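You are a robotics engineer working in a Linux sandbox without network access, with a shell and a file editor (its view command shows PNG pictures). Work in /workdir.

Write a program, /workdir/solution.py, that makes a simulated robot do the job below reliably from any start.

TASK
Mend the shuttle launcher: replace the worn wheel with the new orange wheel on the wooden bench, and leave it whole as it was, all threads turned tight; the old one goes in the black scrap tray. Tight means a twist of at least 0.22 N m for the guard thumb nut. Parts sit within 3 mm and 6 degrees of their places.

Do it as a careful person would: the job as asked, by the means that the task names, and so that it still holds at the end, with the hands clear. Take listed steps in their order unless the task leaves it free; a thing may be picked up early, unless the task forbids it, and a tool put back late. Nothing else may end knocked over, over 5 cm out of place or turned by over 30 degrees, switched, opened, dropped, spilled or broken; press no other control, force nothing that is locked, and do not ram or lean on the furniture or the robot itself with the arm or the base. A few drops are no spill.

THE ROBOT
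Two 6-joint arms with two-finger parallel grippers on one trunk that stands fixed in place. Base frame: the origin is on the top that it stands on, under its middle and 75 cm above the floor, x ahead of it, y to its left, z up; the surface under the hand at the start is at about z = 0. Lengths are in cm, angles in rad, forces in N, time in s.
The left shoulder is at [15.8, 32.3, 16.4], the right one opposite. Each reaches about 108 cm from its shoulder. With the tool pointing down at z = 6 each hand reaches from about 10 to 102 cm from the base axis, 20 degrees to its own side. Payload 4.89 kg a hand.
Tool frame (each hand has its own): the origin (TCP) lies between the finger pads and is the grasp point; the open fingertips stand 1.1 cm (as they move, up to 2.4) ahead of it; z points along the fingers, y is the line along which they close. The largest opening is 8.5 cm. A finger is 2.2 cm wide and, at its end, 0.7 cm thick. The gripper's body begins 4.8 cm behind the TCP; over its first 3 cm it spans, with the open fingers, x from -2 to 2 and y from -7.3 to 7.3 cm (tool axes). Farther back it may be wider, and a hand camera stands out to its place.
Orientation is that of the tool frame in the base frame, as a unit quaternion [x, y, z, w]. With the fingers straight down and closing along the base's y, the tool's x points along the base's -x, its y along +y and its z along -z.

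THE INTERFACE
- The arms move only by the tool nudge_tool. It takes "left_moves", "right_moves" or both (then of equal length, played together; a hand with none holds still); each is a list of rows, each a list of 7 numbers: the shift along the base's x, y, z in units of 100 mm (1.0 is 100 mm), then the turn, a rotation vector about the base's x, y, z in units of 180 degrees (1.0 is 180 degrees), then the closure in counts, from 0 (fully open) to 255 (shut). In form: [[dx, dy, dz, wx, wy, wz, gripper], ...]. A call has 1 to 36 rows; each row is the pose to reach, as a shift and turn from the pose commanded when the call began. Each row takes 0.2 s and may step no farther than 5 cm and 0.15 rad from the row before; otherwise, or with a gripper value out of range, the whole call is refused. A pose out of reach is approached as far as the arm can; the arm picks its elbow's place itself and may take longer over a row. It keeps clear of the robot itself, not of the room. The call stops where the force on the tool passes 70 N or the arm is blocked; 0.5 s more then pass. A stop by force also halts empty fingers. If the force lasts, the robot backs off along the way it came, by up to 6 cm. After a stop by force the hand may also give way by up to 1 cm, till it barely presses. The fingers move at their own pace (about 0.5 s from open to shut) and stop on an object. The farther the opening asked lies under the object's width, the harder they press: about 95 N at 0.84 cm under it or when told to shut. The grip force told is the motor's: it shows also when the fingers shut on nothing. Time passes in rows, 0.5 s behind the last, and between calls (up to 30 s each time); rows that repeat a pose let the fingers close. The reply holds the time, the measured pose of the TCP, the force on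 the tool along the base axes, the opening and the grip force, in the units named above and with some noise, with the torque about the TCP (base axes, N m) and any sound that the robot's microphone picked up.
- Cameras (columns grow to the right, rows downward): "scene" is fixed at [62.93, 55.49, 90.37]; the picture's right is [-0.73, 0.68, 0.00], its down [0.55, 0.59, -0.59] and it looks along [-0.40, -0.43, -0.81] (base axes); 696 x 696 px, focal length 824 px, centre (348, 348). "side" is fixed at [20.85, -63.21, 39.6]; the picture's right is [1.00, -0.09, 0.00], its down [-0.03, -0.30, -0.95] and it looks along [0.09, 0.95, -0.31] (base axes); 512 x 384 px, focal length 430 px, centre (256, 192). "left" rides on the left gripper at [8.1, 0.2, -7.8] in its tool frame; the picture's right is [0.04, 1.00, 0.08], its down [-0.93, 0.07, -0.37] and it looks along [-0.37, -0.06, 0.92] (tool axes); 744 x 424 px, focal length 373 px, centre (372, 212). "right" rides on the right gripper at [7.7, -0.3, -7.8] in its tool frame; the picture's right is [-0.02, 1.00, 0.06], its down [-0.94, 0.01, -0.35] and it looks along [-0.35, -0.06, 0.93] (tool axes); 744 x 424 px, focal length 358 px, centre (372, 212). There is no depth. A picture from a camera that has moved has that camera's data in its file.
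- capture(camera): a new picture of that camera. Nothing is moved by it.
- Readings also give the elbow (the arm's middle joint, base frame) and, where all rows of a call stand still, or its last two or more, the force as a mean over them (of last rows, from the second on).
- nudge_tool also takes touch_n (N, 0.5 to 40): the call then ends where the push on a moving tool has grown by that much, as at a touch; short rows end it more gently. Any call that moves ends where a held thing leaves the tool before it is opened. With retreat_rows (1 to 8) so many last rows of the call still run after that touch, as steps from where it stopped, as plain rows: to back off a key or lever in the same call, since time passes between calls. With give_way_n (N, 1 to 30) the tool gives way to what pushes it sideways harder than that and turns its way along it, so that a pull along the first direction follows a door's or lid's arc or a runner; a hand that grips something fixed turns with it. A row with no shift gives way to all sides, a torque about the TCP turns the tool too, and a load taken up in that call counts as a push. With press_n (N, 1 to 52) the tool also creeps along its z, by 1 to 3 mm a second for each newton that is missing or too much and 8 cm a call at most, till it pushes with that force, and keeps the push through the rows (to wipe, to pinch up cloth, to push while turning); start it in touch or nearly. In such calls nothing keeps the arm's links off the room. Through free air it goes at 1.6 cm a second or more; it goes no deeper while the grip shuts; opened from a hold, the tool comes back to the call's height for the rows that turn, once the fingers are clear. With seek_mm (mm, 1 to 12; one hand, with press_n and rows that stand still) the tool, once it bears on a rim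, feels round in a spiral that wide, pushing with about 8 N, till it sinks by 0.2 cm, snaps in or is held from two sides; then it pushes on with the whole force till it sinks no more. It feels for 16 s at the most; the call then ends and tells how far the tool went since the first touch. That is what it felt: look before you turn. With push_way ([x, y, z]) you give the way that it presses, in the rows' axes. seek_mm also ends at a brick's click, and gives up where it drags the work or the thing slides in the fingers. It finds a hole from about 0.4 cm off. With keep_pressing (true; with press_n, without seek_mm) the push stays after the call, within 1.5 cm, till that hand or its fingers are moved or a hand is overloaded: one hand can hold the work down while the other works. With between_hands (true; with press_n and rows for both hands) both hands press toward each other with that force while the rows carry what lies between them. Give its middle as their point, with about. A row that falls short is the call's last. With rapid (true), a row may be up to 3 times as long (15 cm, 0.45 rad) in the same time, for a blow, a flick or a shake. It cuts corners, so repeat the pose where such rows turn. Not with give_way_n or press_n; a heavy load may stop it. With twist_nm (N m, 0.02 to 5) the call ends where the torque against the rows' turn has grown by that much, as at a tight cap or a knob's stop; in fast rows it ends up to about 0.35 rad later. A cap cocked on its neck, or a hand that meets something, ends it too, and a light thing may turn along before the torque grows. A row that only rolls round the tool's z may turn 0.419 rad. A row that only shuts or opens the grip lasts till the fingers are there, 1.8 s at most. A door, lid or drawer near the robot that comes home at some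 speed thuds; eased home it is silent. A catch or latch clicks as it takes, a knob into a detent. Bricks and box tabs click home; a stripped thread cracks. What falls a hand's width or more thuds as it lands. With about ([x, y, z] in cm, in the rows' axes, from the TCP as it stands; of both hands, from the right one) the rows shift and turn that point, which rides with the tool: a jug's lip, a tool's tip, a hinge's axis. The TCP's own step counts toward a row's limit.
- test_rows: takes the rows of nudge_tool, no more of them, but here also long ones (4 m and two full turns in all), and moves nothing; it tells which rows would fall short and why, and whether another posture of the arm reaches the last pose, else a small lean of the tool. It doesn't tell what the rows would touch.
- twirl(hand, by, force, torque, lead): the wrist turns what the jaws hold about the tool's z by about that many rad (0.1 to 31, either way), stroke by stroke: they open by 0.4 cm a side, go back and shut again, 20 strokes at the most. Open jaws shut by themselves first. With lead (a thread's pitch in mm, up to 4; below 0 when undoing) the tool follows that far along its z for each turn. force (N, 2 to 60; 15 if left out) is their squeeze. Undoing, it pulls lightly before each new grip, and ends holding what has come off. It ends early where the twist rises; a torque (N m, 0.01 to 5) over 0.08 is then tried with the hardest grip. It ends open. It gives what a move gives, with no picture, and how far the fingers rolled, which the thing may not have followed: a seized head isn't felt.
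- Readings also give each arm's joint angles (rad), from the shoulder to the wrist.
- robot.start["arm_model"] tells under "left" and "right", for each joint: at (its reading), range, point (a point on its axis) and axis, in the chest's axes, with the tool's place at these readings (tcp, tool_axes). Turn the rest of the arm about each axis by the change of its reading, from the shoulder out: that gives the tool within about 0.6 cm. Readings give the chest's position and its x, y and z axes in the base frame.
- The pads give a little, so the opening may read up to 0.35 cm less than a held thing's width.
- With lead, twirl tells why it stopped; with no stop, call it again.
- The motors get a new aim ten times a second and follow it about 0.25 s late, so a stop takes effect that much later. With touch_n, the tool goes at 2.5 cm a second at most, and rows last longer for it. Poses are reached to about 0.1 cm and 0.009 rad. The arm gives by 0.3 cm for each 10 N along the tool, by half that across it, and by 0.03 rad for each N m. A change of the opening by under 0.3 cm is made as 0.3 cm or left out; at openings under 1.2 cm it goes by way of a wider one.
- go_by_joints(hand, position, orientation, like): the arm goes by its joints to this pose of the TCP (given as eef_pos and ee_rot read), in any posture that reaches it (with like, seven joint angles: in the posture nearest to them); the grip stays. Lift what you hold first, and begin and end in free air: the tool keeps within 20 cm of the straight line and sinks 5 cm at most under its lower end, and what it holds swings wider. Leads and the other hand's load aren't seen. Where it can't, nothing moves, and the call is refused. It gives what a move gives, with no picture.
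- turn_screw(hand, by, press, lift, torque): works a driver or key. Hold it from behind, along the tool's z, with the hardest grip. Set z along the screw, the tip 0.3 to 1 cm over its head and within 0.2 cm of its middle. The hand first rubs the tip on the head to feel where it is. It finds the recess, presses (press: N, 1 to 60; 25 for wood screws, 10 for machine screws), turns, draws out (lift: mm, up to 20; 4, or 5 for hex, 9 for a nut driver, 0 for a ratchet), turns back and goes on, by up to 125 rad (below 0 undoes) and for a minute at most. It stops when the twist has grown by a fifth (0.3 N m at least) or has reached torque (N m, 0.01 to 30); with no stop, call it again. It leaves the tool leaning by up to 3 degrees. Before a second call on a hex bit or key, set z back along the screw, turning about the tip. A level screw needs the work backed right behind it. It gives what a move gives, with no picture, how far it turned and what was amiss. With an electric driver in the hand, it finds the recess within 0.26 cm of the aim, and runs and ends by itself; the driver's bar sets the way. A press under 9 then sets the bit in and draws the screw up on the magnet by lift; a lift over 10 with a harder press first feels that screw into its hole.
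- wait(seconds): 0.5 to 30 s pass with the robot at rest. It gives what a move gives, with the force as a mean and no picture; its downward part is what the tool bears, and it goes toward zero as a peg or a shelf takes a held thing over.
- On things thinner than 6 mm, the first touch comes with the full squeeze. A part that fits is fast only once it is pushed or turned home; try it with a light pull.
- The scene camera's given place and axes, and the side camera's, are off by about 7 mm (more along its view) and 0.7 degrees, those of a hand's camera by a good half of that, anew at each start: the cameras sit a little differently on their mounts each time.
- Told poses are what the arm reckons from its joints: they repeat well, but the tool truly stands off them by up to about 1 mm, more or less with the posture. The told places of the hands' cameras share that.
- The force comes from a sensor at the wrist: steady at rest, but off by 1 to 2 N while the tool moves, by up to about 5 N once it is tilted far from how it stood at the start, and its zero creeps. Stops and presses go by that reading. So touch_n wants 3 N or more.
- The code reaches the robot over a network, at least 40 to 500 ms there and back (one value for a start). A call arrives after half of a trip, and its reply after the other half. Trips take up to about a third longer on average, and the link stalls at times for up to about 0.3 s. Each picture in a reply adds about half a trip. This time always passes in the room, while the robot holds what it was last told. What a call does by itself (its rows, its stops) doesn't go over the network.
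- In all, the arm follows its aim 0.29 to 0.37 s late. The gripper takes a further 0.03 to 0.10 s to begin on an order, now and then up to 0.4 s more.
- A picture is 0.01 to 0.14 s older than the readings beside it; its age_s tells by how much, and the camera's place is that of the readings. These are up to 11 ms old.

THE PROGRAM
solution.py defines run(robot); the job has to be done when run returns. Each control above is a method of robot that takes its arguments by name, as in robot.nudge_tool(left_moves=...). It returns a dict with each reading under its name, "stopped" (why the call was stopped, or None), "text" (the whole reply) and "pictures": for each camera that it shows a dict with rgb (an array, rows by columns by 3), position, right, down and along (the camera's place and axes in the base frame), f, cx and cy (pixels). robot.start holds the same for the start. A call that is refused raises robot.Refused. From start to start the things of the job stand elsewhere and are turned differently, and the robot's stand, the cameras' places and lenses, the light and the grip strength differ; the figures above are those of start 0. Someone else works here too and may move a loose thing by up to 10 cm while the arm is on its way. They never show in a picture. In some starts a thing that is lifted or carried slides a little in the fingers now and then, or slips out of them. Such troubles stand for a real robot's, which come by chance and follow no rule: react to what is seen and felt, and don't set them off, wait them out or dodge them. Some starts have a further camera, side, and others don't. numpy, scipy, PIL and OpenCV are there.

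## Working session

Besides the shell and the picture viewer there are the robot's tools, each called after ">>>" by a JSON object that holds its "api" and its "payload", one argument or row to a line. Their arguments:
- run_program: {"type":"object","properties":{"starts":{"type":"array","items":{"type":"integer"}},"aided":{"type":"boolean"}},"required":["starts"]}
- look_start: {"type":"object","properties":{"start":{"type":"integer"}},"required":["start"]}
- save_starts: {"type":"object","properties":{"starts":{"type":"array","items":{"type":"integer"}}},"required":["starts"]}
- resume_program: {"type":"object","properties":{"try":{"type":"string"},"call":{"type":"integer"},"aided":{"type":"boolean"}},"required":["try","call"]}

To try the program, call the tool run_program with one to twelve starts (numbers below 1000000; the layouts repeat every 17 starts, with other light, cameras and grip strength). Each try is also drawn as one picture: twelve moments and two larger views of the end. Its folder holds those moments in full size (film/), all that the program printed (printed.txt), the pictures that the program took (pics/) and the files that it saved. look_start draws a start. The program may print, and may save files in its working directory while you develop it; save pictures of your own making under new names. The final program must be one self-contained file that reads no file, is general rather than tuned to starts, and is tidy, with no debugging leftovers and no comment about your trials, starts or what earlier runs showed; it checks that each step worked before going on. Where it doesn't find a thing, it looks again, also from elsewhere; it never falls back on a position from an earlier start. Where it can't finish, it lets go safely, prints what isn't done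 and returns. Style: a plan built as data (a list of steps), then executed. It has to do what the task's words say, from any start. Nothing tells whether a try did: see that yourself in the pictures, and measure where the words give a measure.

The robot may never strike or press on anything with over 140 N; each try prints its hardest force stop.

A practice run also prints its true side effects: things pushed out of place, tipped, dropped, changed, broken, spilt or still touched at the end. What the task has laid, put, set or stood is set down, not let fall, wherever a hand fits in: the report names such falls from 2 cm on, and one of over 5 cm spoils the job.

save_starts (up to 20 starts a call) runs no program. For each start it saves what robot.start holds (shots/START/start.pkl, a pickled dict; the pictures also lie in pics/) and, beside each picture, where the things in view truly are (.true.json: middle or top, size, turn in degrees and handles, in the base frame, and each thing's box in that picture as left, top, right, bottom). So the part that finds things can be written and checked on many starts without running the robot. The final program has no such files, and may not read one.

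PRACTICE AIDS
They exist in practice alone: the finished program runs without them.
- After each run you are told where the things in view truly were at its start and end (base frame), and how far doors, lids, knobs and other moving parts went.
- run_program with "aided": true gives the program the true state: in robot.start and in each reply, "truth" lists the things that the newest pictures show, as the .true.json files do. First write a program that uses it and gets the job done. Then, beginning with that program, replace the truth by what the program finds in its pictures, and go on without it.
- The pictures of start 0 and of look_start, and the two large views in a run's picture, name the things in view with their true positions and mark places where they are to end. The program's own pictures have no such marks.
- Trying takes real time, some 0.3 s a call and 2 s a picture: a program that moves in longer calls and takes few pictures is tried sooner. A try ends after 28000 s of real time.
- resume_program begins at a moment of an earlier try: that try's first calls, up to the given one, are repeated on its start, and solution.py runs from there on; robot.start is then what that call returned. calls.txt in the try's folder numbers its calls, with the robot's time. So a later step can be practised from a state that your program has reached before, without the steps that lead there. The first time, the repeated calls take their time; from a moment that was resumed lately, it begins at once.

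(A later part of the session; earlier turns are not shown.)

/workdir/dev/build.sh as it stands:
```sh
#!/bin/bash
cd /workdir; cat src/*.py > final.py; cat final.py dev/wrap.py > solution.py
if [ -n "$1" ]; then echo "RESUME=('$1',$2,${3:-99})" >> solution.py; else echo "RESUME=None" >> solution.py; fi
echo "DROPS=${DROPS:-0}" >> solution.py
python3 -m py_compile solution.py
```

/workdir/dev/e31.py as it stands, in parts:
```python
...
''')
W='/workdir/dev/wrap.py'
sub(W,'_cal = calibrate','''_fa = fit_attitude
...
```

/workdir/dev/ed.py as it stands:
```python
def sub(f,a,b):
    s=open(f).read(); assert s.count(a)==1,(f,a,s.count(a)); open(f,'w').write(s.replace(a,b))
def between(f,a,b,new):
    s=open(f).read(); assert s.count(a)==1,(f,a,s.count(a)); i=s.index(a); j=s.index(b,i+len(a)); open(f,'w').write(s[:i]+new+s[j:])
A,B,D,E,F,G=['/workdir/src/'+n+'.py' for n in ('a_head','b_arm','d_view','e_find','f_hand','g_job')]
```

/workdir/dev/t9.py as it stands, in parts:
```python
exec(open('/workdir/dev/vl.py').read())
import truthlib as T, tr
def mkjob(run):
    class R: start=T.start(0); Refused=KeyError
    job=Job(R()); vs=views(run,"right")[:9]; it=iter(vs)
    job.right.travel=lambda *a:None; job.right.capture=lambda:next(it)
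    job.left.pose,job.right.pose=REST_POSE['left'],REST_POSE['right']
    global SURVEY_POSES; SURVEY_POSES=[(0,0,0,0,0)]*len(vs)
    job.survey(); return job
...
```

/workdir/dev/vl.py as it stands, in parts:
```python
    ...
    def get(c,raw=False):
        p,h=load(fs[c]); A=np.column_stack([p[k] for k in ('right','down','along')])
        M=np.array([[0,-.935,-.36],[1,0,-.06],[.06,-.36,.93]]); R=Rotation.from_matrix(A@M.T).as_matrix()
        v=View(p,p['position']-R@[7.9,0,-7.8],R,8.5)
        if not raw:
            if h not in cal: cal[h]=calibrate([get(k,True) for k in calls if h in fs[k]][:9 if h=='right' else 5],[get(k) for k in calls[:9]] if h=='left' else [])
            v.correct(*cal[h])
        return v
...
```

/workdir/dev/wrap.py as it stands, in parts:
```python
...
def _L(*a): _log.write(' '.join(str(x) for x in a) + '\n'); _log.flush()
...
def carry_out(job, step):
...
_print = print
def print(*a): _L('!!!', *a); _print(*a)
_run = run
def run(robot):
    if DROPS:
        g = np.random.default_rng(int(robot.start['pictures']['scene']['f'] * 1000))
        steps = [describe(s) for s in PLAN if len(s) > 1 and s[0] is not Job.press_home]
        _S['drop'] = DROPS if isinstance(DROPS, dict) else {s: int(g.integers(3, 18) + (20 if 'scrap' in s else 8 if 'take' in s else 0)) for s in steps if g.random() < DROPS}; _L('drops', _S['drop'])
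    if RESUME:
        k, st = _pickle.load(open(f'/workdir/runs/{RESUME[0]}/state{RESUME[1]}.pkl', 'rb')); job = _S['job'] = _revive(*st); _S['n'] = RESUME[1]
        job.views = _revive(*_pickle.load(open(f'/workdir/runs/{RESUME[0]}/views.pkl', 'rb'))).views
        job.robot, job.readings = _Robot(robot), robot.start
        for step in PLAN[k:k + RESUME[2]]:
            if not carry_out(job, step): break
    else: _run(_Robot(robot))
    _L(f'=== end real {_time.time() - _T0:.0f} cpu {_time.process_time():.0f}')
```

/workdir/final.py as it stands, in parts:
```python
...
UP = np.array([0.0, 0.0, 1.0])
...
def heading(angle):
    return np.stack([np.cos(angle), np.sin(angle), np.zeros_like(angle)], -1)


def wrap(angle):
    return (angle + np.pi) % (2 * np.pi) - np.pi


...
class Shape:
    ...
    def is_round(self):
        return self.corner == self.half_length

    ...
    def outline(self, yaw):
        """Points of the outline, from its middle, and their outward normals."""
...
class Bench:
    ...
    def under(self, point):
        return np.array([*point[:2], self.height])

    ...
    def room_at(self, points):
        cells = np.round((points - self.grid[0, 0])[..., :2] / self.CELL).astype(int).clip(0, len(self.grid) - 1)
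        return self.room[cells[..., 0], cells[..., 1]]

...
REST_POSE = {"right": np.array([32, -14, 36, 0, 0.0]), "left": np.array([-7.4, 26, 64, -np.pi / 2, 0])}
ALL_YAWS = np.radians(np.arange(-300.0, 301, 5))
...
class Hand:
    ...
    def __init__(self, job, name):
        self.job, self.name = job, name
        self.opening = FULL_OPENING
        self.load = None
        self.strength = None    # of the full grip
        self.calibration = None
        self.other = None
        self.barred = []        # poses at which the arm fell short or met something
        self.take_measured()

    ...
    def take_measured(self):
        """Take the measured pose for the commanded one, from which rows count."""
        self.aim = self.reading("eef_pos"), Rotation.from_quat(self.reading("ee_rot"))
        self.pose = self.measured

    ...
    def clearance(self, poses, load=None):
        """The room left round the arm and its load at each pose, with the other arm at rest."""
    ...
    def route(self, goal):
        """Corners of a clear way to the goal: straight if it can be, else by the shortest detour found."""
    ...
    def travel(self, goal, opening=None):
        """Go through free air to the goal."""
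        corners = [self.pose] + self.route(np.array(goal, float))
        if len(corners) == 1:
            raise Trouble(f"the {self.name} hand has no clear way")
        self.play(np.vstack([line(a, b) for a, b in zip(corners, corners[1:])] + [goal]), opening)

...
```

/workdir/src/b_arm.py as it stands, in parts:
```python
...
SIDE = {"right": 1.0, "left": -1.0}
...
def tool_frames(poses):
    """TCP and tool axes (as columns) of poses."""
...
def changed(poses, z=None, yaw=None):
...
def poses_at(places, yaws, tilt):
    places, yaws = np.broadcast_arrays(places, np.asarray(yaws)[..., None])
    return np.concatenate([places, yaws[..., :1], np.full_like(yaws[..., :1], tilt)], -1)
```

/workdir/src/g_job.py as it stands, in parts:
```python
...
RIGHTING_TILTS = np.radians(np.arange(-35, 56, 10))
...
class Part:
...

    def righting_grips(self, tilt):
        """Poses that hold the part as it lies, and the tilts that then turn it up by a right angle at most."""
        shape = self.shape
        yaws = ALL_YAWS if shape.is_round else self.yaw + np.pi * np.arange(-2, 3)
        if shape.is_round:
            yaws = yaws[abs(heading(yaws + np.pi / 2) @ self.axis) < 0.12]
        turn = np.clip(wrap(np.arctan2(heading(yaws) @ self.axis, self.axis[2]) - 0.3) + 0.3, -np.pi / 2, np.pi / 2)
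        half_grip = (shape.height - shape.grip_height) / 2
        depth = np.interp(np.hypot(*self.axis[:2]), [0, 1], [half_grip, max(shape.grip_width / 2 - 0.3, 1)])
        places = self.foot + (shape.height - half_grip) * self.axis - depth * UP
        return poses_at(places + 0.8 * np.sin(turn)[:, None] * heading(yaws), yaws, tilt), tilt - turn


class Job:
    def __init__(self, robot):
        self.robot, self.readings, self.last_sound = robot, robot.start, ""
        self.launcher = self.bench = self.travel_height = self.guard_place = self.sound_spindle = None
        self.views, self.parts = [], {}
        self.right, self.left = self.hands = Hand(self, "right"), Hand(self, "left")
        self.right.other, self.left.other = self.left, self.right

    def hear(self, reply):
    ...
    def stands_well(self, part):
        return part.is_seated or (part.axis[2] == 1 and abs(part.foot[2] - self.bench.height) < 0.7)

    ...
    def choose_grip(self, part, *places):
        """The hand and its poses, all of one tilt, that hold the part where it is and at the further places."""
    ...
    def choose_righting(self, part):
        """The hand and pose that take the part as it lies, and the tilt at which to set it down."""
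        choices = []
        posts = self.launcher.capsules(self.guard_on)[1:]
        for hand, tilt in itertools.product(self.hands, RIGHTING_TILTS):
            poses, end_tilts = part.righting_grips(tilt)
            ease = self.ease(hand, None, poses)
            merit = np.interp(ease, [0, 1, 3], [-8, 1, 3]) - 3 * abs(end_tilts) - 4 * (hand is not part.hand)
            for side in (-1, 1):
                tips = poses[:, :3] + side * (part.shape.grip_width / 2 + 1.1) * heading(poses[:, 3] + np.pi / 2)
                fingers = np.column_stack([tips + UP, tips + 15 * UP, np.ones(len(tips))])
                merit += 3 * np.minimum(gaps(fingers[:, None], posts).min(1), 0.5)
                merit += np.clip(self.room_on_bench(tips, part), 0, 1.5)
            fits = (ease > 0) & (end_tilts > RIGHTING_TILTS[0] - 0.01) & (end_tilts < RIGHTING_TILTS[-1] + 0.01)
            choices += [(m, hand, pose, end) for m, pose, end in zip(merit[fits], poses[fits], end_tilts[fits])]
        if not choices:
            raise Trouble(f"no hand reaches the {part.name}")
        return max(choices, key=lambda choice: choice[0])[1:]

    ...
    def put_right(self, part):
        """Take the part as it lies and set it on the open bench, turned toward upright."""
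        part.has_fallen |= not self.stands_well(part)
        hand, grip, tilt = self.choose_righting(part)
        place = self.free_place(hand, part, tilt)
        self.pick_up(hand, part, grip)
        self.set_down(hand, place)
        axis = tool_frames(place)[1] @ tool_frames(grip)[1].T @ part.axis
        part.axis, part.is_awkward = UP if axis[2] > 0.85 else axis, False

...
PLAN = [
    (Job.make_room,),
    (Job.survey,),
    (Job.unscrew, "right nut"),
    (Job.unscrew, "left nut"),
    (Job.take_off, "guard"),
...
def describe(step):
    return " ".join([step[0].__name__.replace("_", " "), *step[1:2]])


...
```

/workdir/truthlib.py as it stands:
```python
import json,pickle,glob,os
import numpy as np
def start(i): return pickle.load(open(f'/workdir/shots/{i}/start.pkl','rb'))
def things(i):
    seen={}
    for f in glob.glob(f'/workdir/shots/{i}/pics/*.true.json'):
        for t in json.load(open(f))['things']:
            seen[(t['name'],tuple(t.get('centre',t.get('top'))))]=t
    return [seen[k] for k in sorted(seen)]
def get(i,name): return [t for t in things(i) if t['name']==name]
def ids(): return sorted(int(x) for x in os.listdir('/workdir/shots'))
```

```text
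truly, at the end (base frame, cm): wheel guard middle [22.3, 41.2, 10.0], turned -84.0 degrees; orange wheel middle [21.8, 46.4, 4.1], turned -84.0 degrees; wheel flange middle [21.8, 46.4, 6.2], turned -84.0 degrees; orange wheel middle [14.7, 15.0, 1.2], turned -13.0 degrees; wheel flange middle [22.8, 36.0, 6.2], turned -84.0 degrees; spindle cap middle [21.8, 46.4, 7.4], turned -84.0 degrees; guard thumb nut middle [21.0, 53.6, 10.1], turned -84.0 degrees; spindle cap middle [22.8, 36.0, 7.4], turned -84.0 degrees; guard thumb nut middle [23.5, 28.7, 10.1], turned -84.0 degrees; worn wheel middle [22.8, 36.0, 4.1], turned -84.0 degrees; black scrap tray top [17.8, 68.4, -0.1], turned -89.0 degrees; leaflet middle [47.1, 34.7, 13.0], turned -72.0 degrees; spool cap middle [34.4, 5.1, 0.2], turned 72.0 degrees; thread spool middle [27.4, 0.9, 2.1], turned 81.0 degrees; scrap tray middle [17.8, 68.4, 0.8], turned -89.0 degrees
Traceback (most recent call last):
  File "solution.py", line 1509, in run
    else: _run(_Robot(robot))
          ~~~~^^^^^^^^^^^^^^^
  File "solution.py", line 1385, in run
    if not carry_out(job, step):
           ~~~~~~~~~^^^^^^^^^^^
  File "solution.py", line 1494, in carry_out
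    return _co(job, step)
  File "solution.py", line 1375, in carry_out
    action(job, *(job.parts[name] for name in names))
    ~~~~~~^^^^^^^^^^^^^^^^^^^^^^^^^^^^^^^^^^^^^^^^^^^
  File "solution.py", line 1190, in unscrew
    self.locate(nut)
    ~~~~~~~~~~~^^^^^
  File "solution.py", line 938, in locate
    self.find(part)
    ~~~~~~~~~^^^^^^
  File "solution.py", line 1438, in _fi2
    _fi(s, part)
    ~~~^^^^^^^^^
  File "solution.py", line 927, in find
    if part.has_fallen or not self.check_place(part.hand, part, part.foot):
                              ~~~~~~~~~~~~~~~~^^^^^^^^^^^^^^^^^^^^^^^^^^^^
  File "solution.py", line 1431, in _cp2
    ok = _cp(s, hand, part, near, *a, **k); _L('   SEEN' if ok else '   NOT SEEN', part.name, _f(part.foot), 'shift', _f((part.foot - near)[:2]), _true(part, part.foot)); return ok
  File "solution.py", line 874, in check_place
    for foot, yaw in guesses + [(near, part.yaw)] * shape.is_round:
                               ~~~~~~~~~~~~~~~~~~~^~~~~~~~~~~~~~~~
TypeError: can't multiply sequence by non-int of type 'numpy.bool'

start 33: the program crashed; ended at 45 s after 22 calls; force stops 0; side effects: none; picture: runs/024_start33/film.png
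truly, at the start (base frame, cm): wheel guard middle [27.0, 16.6, 10.9], turned -93.0 degrees; orange wheel middle [27.3, 22.3, 4.5], turned -93.0 degrees; wheel flange middle [27.3, 22.3, 6.8], turned -93.0 degrees; orange wheel middle [18.5, -5.9, 1.3], turned 155.0 degrees; wheel flange middle [26.7, 10.9, 6.8], turned -93.0 degrees; guard thumb nut middle [27.8, 30.2, 11.0], turned -93.0 degrees; guard thumb nut middle [26.3, 3.0, 11.0], turned -93.0 degrees; worn wheel middle [26.7, 10.9, 4.5], turned -93.0 degrees; black scrap tray top [26.8, 43.9, -0.1], turned -110.0 degrees; leaflet middle [52.4, 13.0, 13.6], turned -80.0 degrees; scrap tray middle [26.8, 43.9, 1.0], turned -110.0 degrees; spool cap middle [32.7, -19.7, 0.2], turned 67.0 degrees; light switch rocker middle [78.7, 63.8, 43.8], turned to 7.0 degrees (shut -7.0, open 7.0); thread spool middle [24.3, -20.6, 2.3], turned 75.0 degrees
truly, at the end (base frame, cm): wheel guard middle [27.0, 16.6, 10.9], turned -93.0 degrees; orange wheel middle [27.3, 22.3, 4.5], turned -93.0 degrees; wheel flange middle [27.3, 22.3, 6.8], turned -93.0 degrees; orange wheel middle [18.5, -5.9, 1.3], turned 155.0 degrees; wheel flange middle [26.7, 10.9, 6.8], turned -93.0 degrees; guard thumb nut middle [27.8, 30.2, 11.0], turned -93.0 degrees; guard thumb nut middle [26.3, 3.0, 11.0], turned -93.0 degrees; worn wheel middle [26.7, 10.9, 4.5], turned -93.0 degrees; black scrap tray top [26.8, 43.9, -0.1], turned -110.0 degrees; leaflet middle [52.4, 13.0, 13.6], turned -80.0 degrees; thread spool middle [24.3, -20.6, 2.3], turned 75.0 degrees; spool cap middle [32.7, -19.7, 0.2], turned 67.0 degrees; scrap tray middle [26.8, 43.9, 1.0], turned -110.0 degrees; hand wheel middle [43.1, -27.6, 1.1], turned 94.0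 degrees; bronze ring middle [30.6, -30.9, -0.1], turned 76.0 degrees
truly, parts that move: light switch rocker turns from -7 (shut) to 7 (open) degrees: 7 at the start, 7 to 7 on the way, 7 at the end
Traceback (most recent call last):
  File "solution.py", line 1509, in run
    else: _run(_Robot(robot))
          ~~~~^^^^^^^^^^^^^^^
  File "solution.py", line 1385, in run
    if not carry_out(job, step):
           ~~~~~~~~~^^^^^^^^^^^
  File "solution.py", line 1494, in carry_out
    return _co(job, step)
  File "solution.py", line 1375, in carry_out
    action(job, *(job.parts[name] for name in names))
    ~~~~~~^^^^^^^^^^^^^^^^^^^^^^^^^^^^^^^^^^^^^^^^^^^
  File "solution.py", line 1190, in unscrew
    self.locate(nut)
    ~~~~~~~~~~~^^^^^
  File "solution.py", line 938, in locate
    self.find(part)
    ~~~~~~~~~^^^^^^
  File "solution.py", line 1438, in _fi2
    _fi(s, part)
    ~~~^^^^^^^^^
  File "solution.py", line 927, in find
    if part.has_fallen or not self.check_place(part.hand, part, part.foot):
                              ~~~~~~~~~~~~~~~~^^^^^^^^^^^^^^^^^^^^^^^^^^^^
  File "solution.py", line 1431, in _cp2
    ok = _cp(s, hand, part, near, *a, **k); _L('   SEEN' if ok else '   NOT SEEN', part.name, _f(part.foot), 'shift', _f((part.foot - near)[:2]), _true(part, part.foot)); return ok
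  File "solution.py", line 874, in check_place
    for foot, yaw in guesses + [(near, part.yaw)] * shape.is_round:
                               ~~~~~~~~~~~~~~~~~~~^~~~~~~~~~~~~~~~
TypeError: can't multiply sequence by non-int of type 'numpy.bool'
```

```bash
cd /workdir && python3 - <<'EOF'
import sys; sys.path.insert(0,'/workdir/dev')
from ed import *
sub(E,'return self.corner == self.half_length','return bool(self.corner == self.half_length)')
W='/workdir/dev/wrap.py'
sub(W,'def run(robot):\n','''def run(robot):
    try: _run2(robot)
    except Exception: _L('CRASH', _tb.format_exc()); _print('CRASH')
def _run2(robot):
''')
EOF
cat > dev/fake.py <<'EOF'
# offline smoke test: python3 dev/fake.py rundir seed   (ideal arm, drawn pictures, random drops)
import sys; argv=sys.argv[1:]; sys.argv=sys.argv[:1]; __name__='x'
exec(open('/workdir/dev/t9.py').read())
job=mkjob(argv[0]); g=np.random.default_rng(int(argv[1])); PD=float(argv[2])
W={n:dict(s=p.shape,foot=p.foot.copy(),R=Rotation.from_rotvec([0,0,p.yaw]).as_matrix()) for n,p in job.parts.items()}
RGB=dict(black=(50,50,50),yellow=(200,170,30),red=(190,50,45),steel=(170,170,170),orange=(220,110,40))
M=Rotation.from_matrix(np.array([[0,-.935,-.36],[1,0,-.06],[.06,-.36,.93]])).as_matrix()
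class Fake:
    Refused=KeyboardInterrupt; r={}; held=None; clock=0; turn=0
    def set(s,h,tcp,R,w):
        hand=getattr(job,h); yaw=s.r.get(h+'yaw',hand.pose[3]); yaw+=wrap(np.arctan2(-R[0,1],R[1,1])-yaw)
        s.r.update({h+'yaw':yaw,h+'_eef_pos':tcp,h+'_ee_rot':Rotation.from_matrix(R).as_quat(),h+'_gripper_width':w,h+'_finger_force':60,h+'_contact_force':[0,0,0],h+'_wrist_torque':[0,0,.5*(w<3.05 and s.turn>20)],h+'_joint angles':[SIDE[h]*yaw,0,0,0,0,0,0]})
    def nudge_tool(s,**k):
        h='right' if 'right_moves' in k else 'left'; hand=getattr(job,h); rows=np.array(k[h+'_moves']); assert len(rows)<=36; s.clock+=.2*len(rows)+.7; s.turn+=1
        assert np.linalg.norm(np.diff(np.vstack([np.zeros(3),rows[:,:3]]),axis=0),axis=1).max()<=.5
        import traceback; who=[f.name for f in traceback.extract_stack()]
        for row in rows:
            tcp=hand.aim[0]+10*row[:3]; R=(Rotation.from_rotvec(np.pi*row[3:6])*hand.aim[1]).as_matrix(); w=8.5*(1-row[6]/255)
            if 'holds_fast' in who and 'unscrew' not in who and len(rows)==3: tcp=tcp-.4*UP
            P=W.get(NAME)
            if P and w<P['s'].grip_width and 'press_home' not in who:
                w=P['s'].grip_width
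                if s.held is None: s.held=(R.T@(P['foot']-tcp),R.T@P['R'])
                if hand.load: P['foot'],P['R']=tcp+R@s.held[0],R@s.held[1]
                else: s.held=(R.T@(P['foot']-tcp),R.T@P['R'])
            else: s.held=None
            s.set(h,tcp,R,w)
        if hand.load and 'travel' in who and g.random()<PD*(.2 if 'put_right' in who else 1):
            sh=P['s']; lean=g.choice([0,np.pi/2,.5]) if sh.is_small else g.choice([0,.3])
            while 1:
                f=job.bench.under(tcp+g.normal(size=3)*9)
                if job.bench.room_at(f)>3: break
            P['R']=Rotation.from_euler('yz',[lean,g.random()*6.3]).as_matrix(); P['foot']=f+UP*sh.half_length*np.sin(lean); s.held=None; s.set(h,tcp,R,0); print('  DROP',NAME,f,lean)
        return dict(s.r,text='heard: snap',stopped=None)
    def capture(s,camera):
        R=Rotation.from_quat(s.r[camera+'_ee_rot']).as_matrix(); A=R@M; eye=s.r[camera+'_eef_pos']+R@[7.9,0,-7.8]; im=np.full((424,744,3),(160,124,86),np.uint8); s.pics+=1
        for P in sorted(W.values(),key=lambda P:P['foot'][2]):
            sh=P['s']; rim=sh.outline(0.)[0]
            for sc,col,z0 in ([(1.36,(110,85,65),0)] if sh.rim_foot==sh.rim_top else [])+[(1,RGB[sh.colour],sh.rim_foot)]:
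                l=(P['foot']+np.vstack([sc*rim+z*UP for z in (z0,sh.rim_top)])@P['R'].T-eye)@A
                if l[:,2].min()>1: cv2.fillConvexPoly(im,cv2.convexHull(np.int32(16*(l[:,:2]/l[:,2:]*360+[371.5,211.5]))),col,shift=4)
        return dict(pictures={camera:dict(rgb=im,position=eye,right=A[:,0],down=A[:,1],along=A[:,2],f=360,cx=372,cy=212)})
f=job.robot=Fake(); f.pics=0
for h in job.hands: f.set(h.name,*tool_frames(h.pose),8.5); h.calibration=(np.zeros(6),np.zeros(2))
job.readings=dict(f.r)
for h in job.hands: h.take_measured()
for step in PLAN[2:]:
    NAME=step[1] if len(step)>1 else None; f.turn=0; t=time.time(); ok=carry_out(job,step)
    if PD or not ok: print(describe(step),ok,round(f.clock),f.pics,round(time.time()-t),NAME and (W[NAME]['foot']-job.parts[NAME].foot,W[NAME]['R'][2,2].round(2)))
    if not ok: break
    if NAME: W[NAME]['foot']=job.parts[NAME].foot.copy(); W[NAME]['R']=Rotation.from_rotvec([0,0,job.parts[NAME].yaw]).as_matrix()
print(argv[0],'END',ok,round(f.clock),f.pics)
EOF
nproc; (python3 dev/fake.py runs/023_start19 1 0.7 2>&1 | tail -50 | cut -c1-150)
```

```text
2
Traceback (most recent call last):
  File "/workdir/dev/fake.py", line 48, in <module>
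    NAME=step[1] if len(step)>1 else None; f.turn=0; t=time.time(); ok=carry_out(job,step)
                                                                       ~~~~~~~~~^^^^^^^^^^
  File "<string>", line 1375, in carry_out
  File "<string>", line 1190, in unscrew
  File "<string>", line 938, in locate
  File "<string>", line 927, in find
  File "<string>", line 869, in check_place
  File "<string>", line 754, in look_at
  File "<string>", line 6, in <lambda>
StopIteration
```

```bash
cd /workdir && sed -i 's/^job=mkjob(argv\[0\]);/job=mkjob(argv[0]); del job.right.travel, job.right.capture;/' dev/fake.py && (timeout 550 python3 dev/fake.py runs/023_start19 1 0.7 2>&1 | tail -50 | cut -c1-150)
```

```text
  DROP right nut [39.47  0.27  0.03] 0.5
unscrew right nut: the right nut slipped out of the fingers
  DROP right nut [36.79 17.    0.03] 0.5
unscrew right nut: the right nut slipped out of the fingers
  DROP right nut [12.13 -4.92  0.03] 1.5707963267948966
unscrew right nut: the right nut slipped out of the fingers
unscrew right nut: no hand reaches the right nut
unscrew right nut: no hand reaches the right nut
unscrew right nut: no hand reaches the right nut
unscrew right nut: no hand reaches the right nut
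unscrew right nut: no hand reaches the right nut
unscrew right nut False 376 63 37 (array([ 0.29, -1.7 ,  0.08]), np.float64(0.0))
runs/023_start19 END False 376 63
```

```bash
cd /workdir && python3 - <<'EOF'
import sys; sys.path.insert(0,'/workdir/dev')
from ed import *
between(G,'    def righting_grips(self','class Job:','''    def righting_grips(self, tilt):
        """Poses that hold the part as it lies, the tilts that then turn it toward upright, and the lean left."""
        shape = self.shape
        yaws = ALL_YAWS if shape.is_round else self.yaw + np.pi * np.arange(-2, 3)
        if shape.is_round:
            yaws = yaws[abs(heading(yaws + np.pi / 2) @ self.axis) < 0.12]
        lean = wrap(np.arctan2(heading(yaws) @ self.axis, self.axis[2]) - 0.3) + 0.3
        turn = tilt - np.clip(tilt - lean, *RIGHTING_TILTS[[0, -1]])
        half_grip = (shape.height - shape.grip_height) / 2
        depth = np.interp(np.hypot(*self.axis[:2]), [0, 1], [half_grip, max(shape.grip_width / 2 - 0.3, 1)])
        places = self.foot + (shape.height - half_grip) * self.axis - depth * UP
        return poses_at(places + 0.8 * np.sin(turn)[:, None] * heading(yaws), yaws, tilt), tilt - turn, lean - turn


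''')
sub(G,'''            poses, end_tilts = part.righting_grips(tilt)
            ease = self.ease(hand, None, poses)
            merit = np.interp(ease, [0, 1, 3], [-8, 1, 3]) - 3 * abs(end_tilts) - 4 * (hand is not part.hand)
''','''            poses, end_tilts, leans = part.righting_grips(tilt)
            ease = self.ease(hand, None, poses)
            merit = np.interp(ease, [0, 1, 2], [-4, 1, 2]) - 4 * (hand is not part.hand)
            merit -= 3 * abs(end_tilts) + 15 * abs(leans) + 10 * abs(heading(poses[:, 3] + np.pi / 2) @ part.axis)
''')
between(G,'            fits = (ease > 0)','        if not choices:','''            choices += [(merit[k], hand, poses[k], end_tilts[k]) for k in np.flatnonzero(ease > 0)]
''')
sub(G,'UP if axis[2] > 0.85 else axis','UP if axis[2] > 0.8 else axis')
EOF
sed -i "s/PD\*(.2 if 'put_right' in who else 1)/PD*(.05 if 'put_right' in who else 1)/" dev/fake.py
(timeout 550 python3 dev/fake.py runs/023_start19 1 0.5 > v/f1.txt 2>&1 & timeout 550 python3 dev/fake.py runs/023_start31 2 0.5 > v/f2.txt 2>&1; wait); grep -hv "slipped\|DROP" v/f1.txt v/f2.txt | sed 's/array//;s/np.float64//' | cut -c1-120 | uniq | tail -45
```

```text
unscrew right nut True 42 1 1 (([-0.  , -0.01, -2.8 ]), (1.0))
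unscrew left nut True 84 2 1 (([ 0.  , -0.01, -2.8 ]), (1.0))
take off guard: cannot stand the guard up
take off guard False 1563 143 309 (([-0.03,  0.01, -1.24]), (1.0))
runs/023_start19 END False 1563 143
unscrew right nut True 49 13 5 (([-0.  , -0.01, -0.  ]), (1.0))
unscrew left nut True 84 19 4 (([-0., -0., -0.]), (1.0))
take off guard: cannot stand the guard up
take off guard False 1832 166 330 (([ 0.03,  0.01, -1.17]), (1.0))
runs/023_start31 END False 1832 166
```

```bash
cd /workdir && python3 - <<'EOF'
import sys; sys.path.insert(0,'/workdir/dev')
from ed import *
sub(G,'abs(part.foot[2] - self.bench.height) < 0.7','part.foot[2] < self.bench.height + 0.7')
sub('dev/fake.py','''            else: s.held=None
''','''            else:
                if s.held and 'set_down' in who:
                    sh=P['s']; a=P['R'][:,2]; m=job.bench.under(P['foot']+a*sh.rim_middle)
                    if abs(a[2])>.6: P['R']=Rotation.from_rotvec([0,0,np.arctan2(P['R'][1,0],P['R'][0,0])]).as_matrix(); P['foot']=m
                    else: P['R']=Rotation.from_euler('yz',[np.pi/2,np.arctan2(a[1],a[0])]).as_matrix(); P['foot']=m+sh.half_width*UP-P['R'][:,2]*sh.rim_middle
                    if 'put_right' in who: print('   put right',h,a)
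                s.held=None
''')
EOF
(timeout 570 python3 -u dev/fake.py runs/023_start19 1 0.5 > v/f1.txt 2>&1 & timeout 570 python3 -u dev/fake.py runs/023_start31 2 0.5 > v/f2.txt 2>&1; wait); grep -hv "slipped\|DROP" v/f1.txt v/f2.txt | sed 's/array//;s/np.float64//' | cut -c1-120 | uniq | tail -55
```

```text
unscrew right nut True 42 1 1 (([-0.  , -0.01,  0.  ]), (1.0))
unscrew left nut True 84 2 1 (([ 0.  , -0.01,  0.  ]), (1.0))
   put right right [-0.    0.01  1.  ]
take off guard True 151 12 19 (([0.  , 0.01, 0.  ]), (1.0))
   put right right [ 0.09 -0.05  0.99]
take off cap True 216 22 4 (([-0.,  0., -0.]), (1.0))
   put right right [ 0.   -0.34  0.94]
take off flange True 281 31 5 (([-0., -0., -0.]), (1.0))
scrap worn wheel: the left hand has no clear way
scrap worn wheel False 461 59 223 (([-0.1 ,  0.01,  0.  ]), (1.0))
runs/023_start19 END False 461 59
unscrew right nut True 49 13 5 (([-0.  , -0.01, -0.  ]), (1.0))
unscrew left nut True 84 19 3 (([-0., -0., -0.]), (1.0))
   put right right [-0.  0.  1.]
take off guard True 169 35 31 (([-0.  , -0.01,  0.  ]), (1.0))
   put right right [-0.17  0.01  0.98]
take off cap True 237 45 6 (([-0., -0., -0.]), (1.0))
   put right right [-0.09  0.15  0.98]
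take off flange True 337 73 14 (([-0., -0., -0.]), (1.0))
scrap worn wheel: cannot find the worn wheel
scrap worn wheel False 1563 520 273 (([-0. ,  0. , -0.4]), (1.0))
runs/023_start31 END False 1563 520
```

```bash
cd /workdir && sed -i "s/key=lambda P:P\['foot'\]\[2\])/key=lambda P:P['foot'][2]-(P['s']==TRAY))/; s/    if not ok: break/    if not ok: print(job.left.pose, job.right.pose, job.left.load and job.left.clearance([job.left.pose],job.left.load), job.left.clearance([job.left.pose])); break/" dev/fake.py; grep -A12 "take off flange True" v/f1.txt | uniq -c| cut -c1-100; cat > dev/t22.py <<'EOF'
import sys; sys.argv=sys.argv[:1]; __name__='x'
exec(open('/workdir/dev/t9.py').read())
job=mkjob('runs/023_start19'); job.parts['guard'].foot=np.array([42,34,0.]); w=job.parts['worn wheel']; L=job.left
import re
drops=[np.array(m.split(),float) for m in re.findall(r'DROP worn wheel \[(.*?)\]',open('v/f1.txt').read())]
for f in [w.foot]+drops:
    w.foot=f; hand,g,p=job.choose_grip(w,(job.parts['tray'].foot+.4*UP,0.)); print(hand.name,g,p)
    hand.pose=changed(g,z=job.travel_height); hand.load=w; q=changed(p,z=job.travel_height); print(hand.clearance([hand.pose,q],w),hand.route(q)); hand.load=None; hand.pose=REST_POSE[hand.name]; print(hand.route(changed(g,z=job.travel_height)))
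EOF
python3 dev/t22.py
```

```text
      1 take off flange True 281 31 5 (array([-0., -0., -0.]), np.float64(1.0))
      1   DROP worn wheel [ 5.34 63.73  0.03] 0.0
      1 scrap worn wheel: the worn wheel slipped out of the fingers
      7 scrap worn wheel: the left hand has no clear way
      1 scrap worn wheel False 461 59 223 (array([-0.1 ,  0.01,  0.  ]), np.float64(1.0))
      1 runs/023_start19 END False 461 59
left [26.03 30.18  5.19  0.35  0.52] [19.69 62.14  2.53  0.17  0.52]
[4.36 2.1 ] [array([19.69, 62.14, 15.95,  0.17,  0.52])]
[array([26.03, 30.18, 15.95,  0.35,  0.52])]
left [ 5.34 63.73  2.13  2.62  0.52] [19.69 62.14  2.53  0.17  0.52]
[2.11 2.1 ] []
[]
```

```bash
cd /workdir && python3 - <<'EOF'
import sys; sys.path.insert(0,'/workdir/dev')
from ed import *
sub(F,'''        if len(corners) == 1:
''','''        if len(corners) == 1:
            self.barred.append(np.array(goal, float))
''')
sub(F,'# poses at which the arm fell short or met something','# poses that the hand did not get to in this step')
EOF
(timeout 570 python3 -u dev/fake.py runs/023_start33 3 0.5 > v/f1.txt 2>&1 & timeout 570 python3 -u dev/fake.py runs/023_start31 5 0.4 > v/f2.txt 2>&1; wait); grep -hv "slipped\|DROP" v/f1.txt v/f2.txt | sed 's/array//;s/np.float64//' | cut -c1-120 | uniq | tail -55
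```

```text
unscrew right nut True 38 6 4 (([-0., -0., -0.]), (1.0))
   put right right [0.65 0.37 0.66]
unscrew left nut True 127 16 6 (([ 0., -0., -0.]), (1.0))
   put right right [-0.  0.  1.]
take off guard True 208 32 33 (([ 0.01, -0.01, -0.  ]), (1.0))
   put right right [-0.01 -0.06 -1.  ]
take off cap True 289 48 6 (([-0.  , -0.01, -0.  ]), (1.0))
   put right right [-0.04 -0.02  1.  ]
take off flange True 363 63 6 (([ 0.,  0., -0.]), (1.0))
scrap worn wheel True 395 66 1 (([ 0. ,  0. , -0.4]), (1.0))
fit new wheel: no hand reaches the new wheel
fit new wheel False 464 102 14 (([-0.,  0., -0.]), (0.96))
[-7.4  26.   64.   -1.57  0.  ] [12.09 -3.54 16.32  0.79  0.26] None [4.42]
runs/023_start33 END False 464 102
unscrew right nut True 41 1 1 (([-0.,  0.,  0.]), (1.0))
unscrew left nut True 80 2 2 (([ 0., -0.,  0.]), (1.0))
take off guard True 113 3 1 (([-0.01,  0.01,  0.  ]), (1.0))
   put right right [-0.1  -0.03  0.99]
take off cap True 176 13 5 (([ 0.,  0., -0.]), (1.0))
take off flange True 203 13 0 (([0., 0., 0.]), (1.0))
scrap worn wheel: the left hand has no clear way
scrap worn wheel False 543 89 181 (([-0.09,  0.  ,  0.  ]), (1.0))
[21.02 70.   16.49  1.31  0.26] [ 32. -14.  36.   0.   0.] None [1.]
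runs/023_start31 END False 543 89
```

```bash
cd /workdir && grep -h "DROP.*wheel" v/f1.txt v/f2.txt; (timeout 570 python3 -u dev/fake.py runs/023_start22 3 0 > v/f1.txt 2>&1 & timeout 570 python3 -u dev/fake.py runs/023_start31 5 0 > v/f2.txt 2>&1; wait); cat v/f1.txt v/f2.txt | cut -c1-140 | uniq | tail; DROPS=0.4 dev/build.sh
```

```text
  DROP new wheel [ 8.43  2.68 -0.39] 0.3
  DROP worn wheel [ 2.4  67.89 -0.44] 0.0
runs/023_start22 END True 441 13
runs/023_start31 END True 487 25
```

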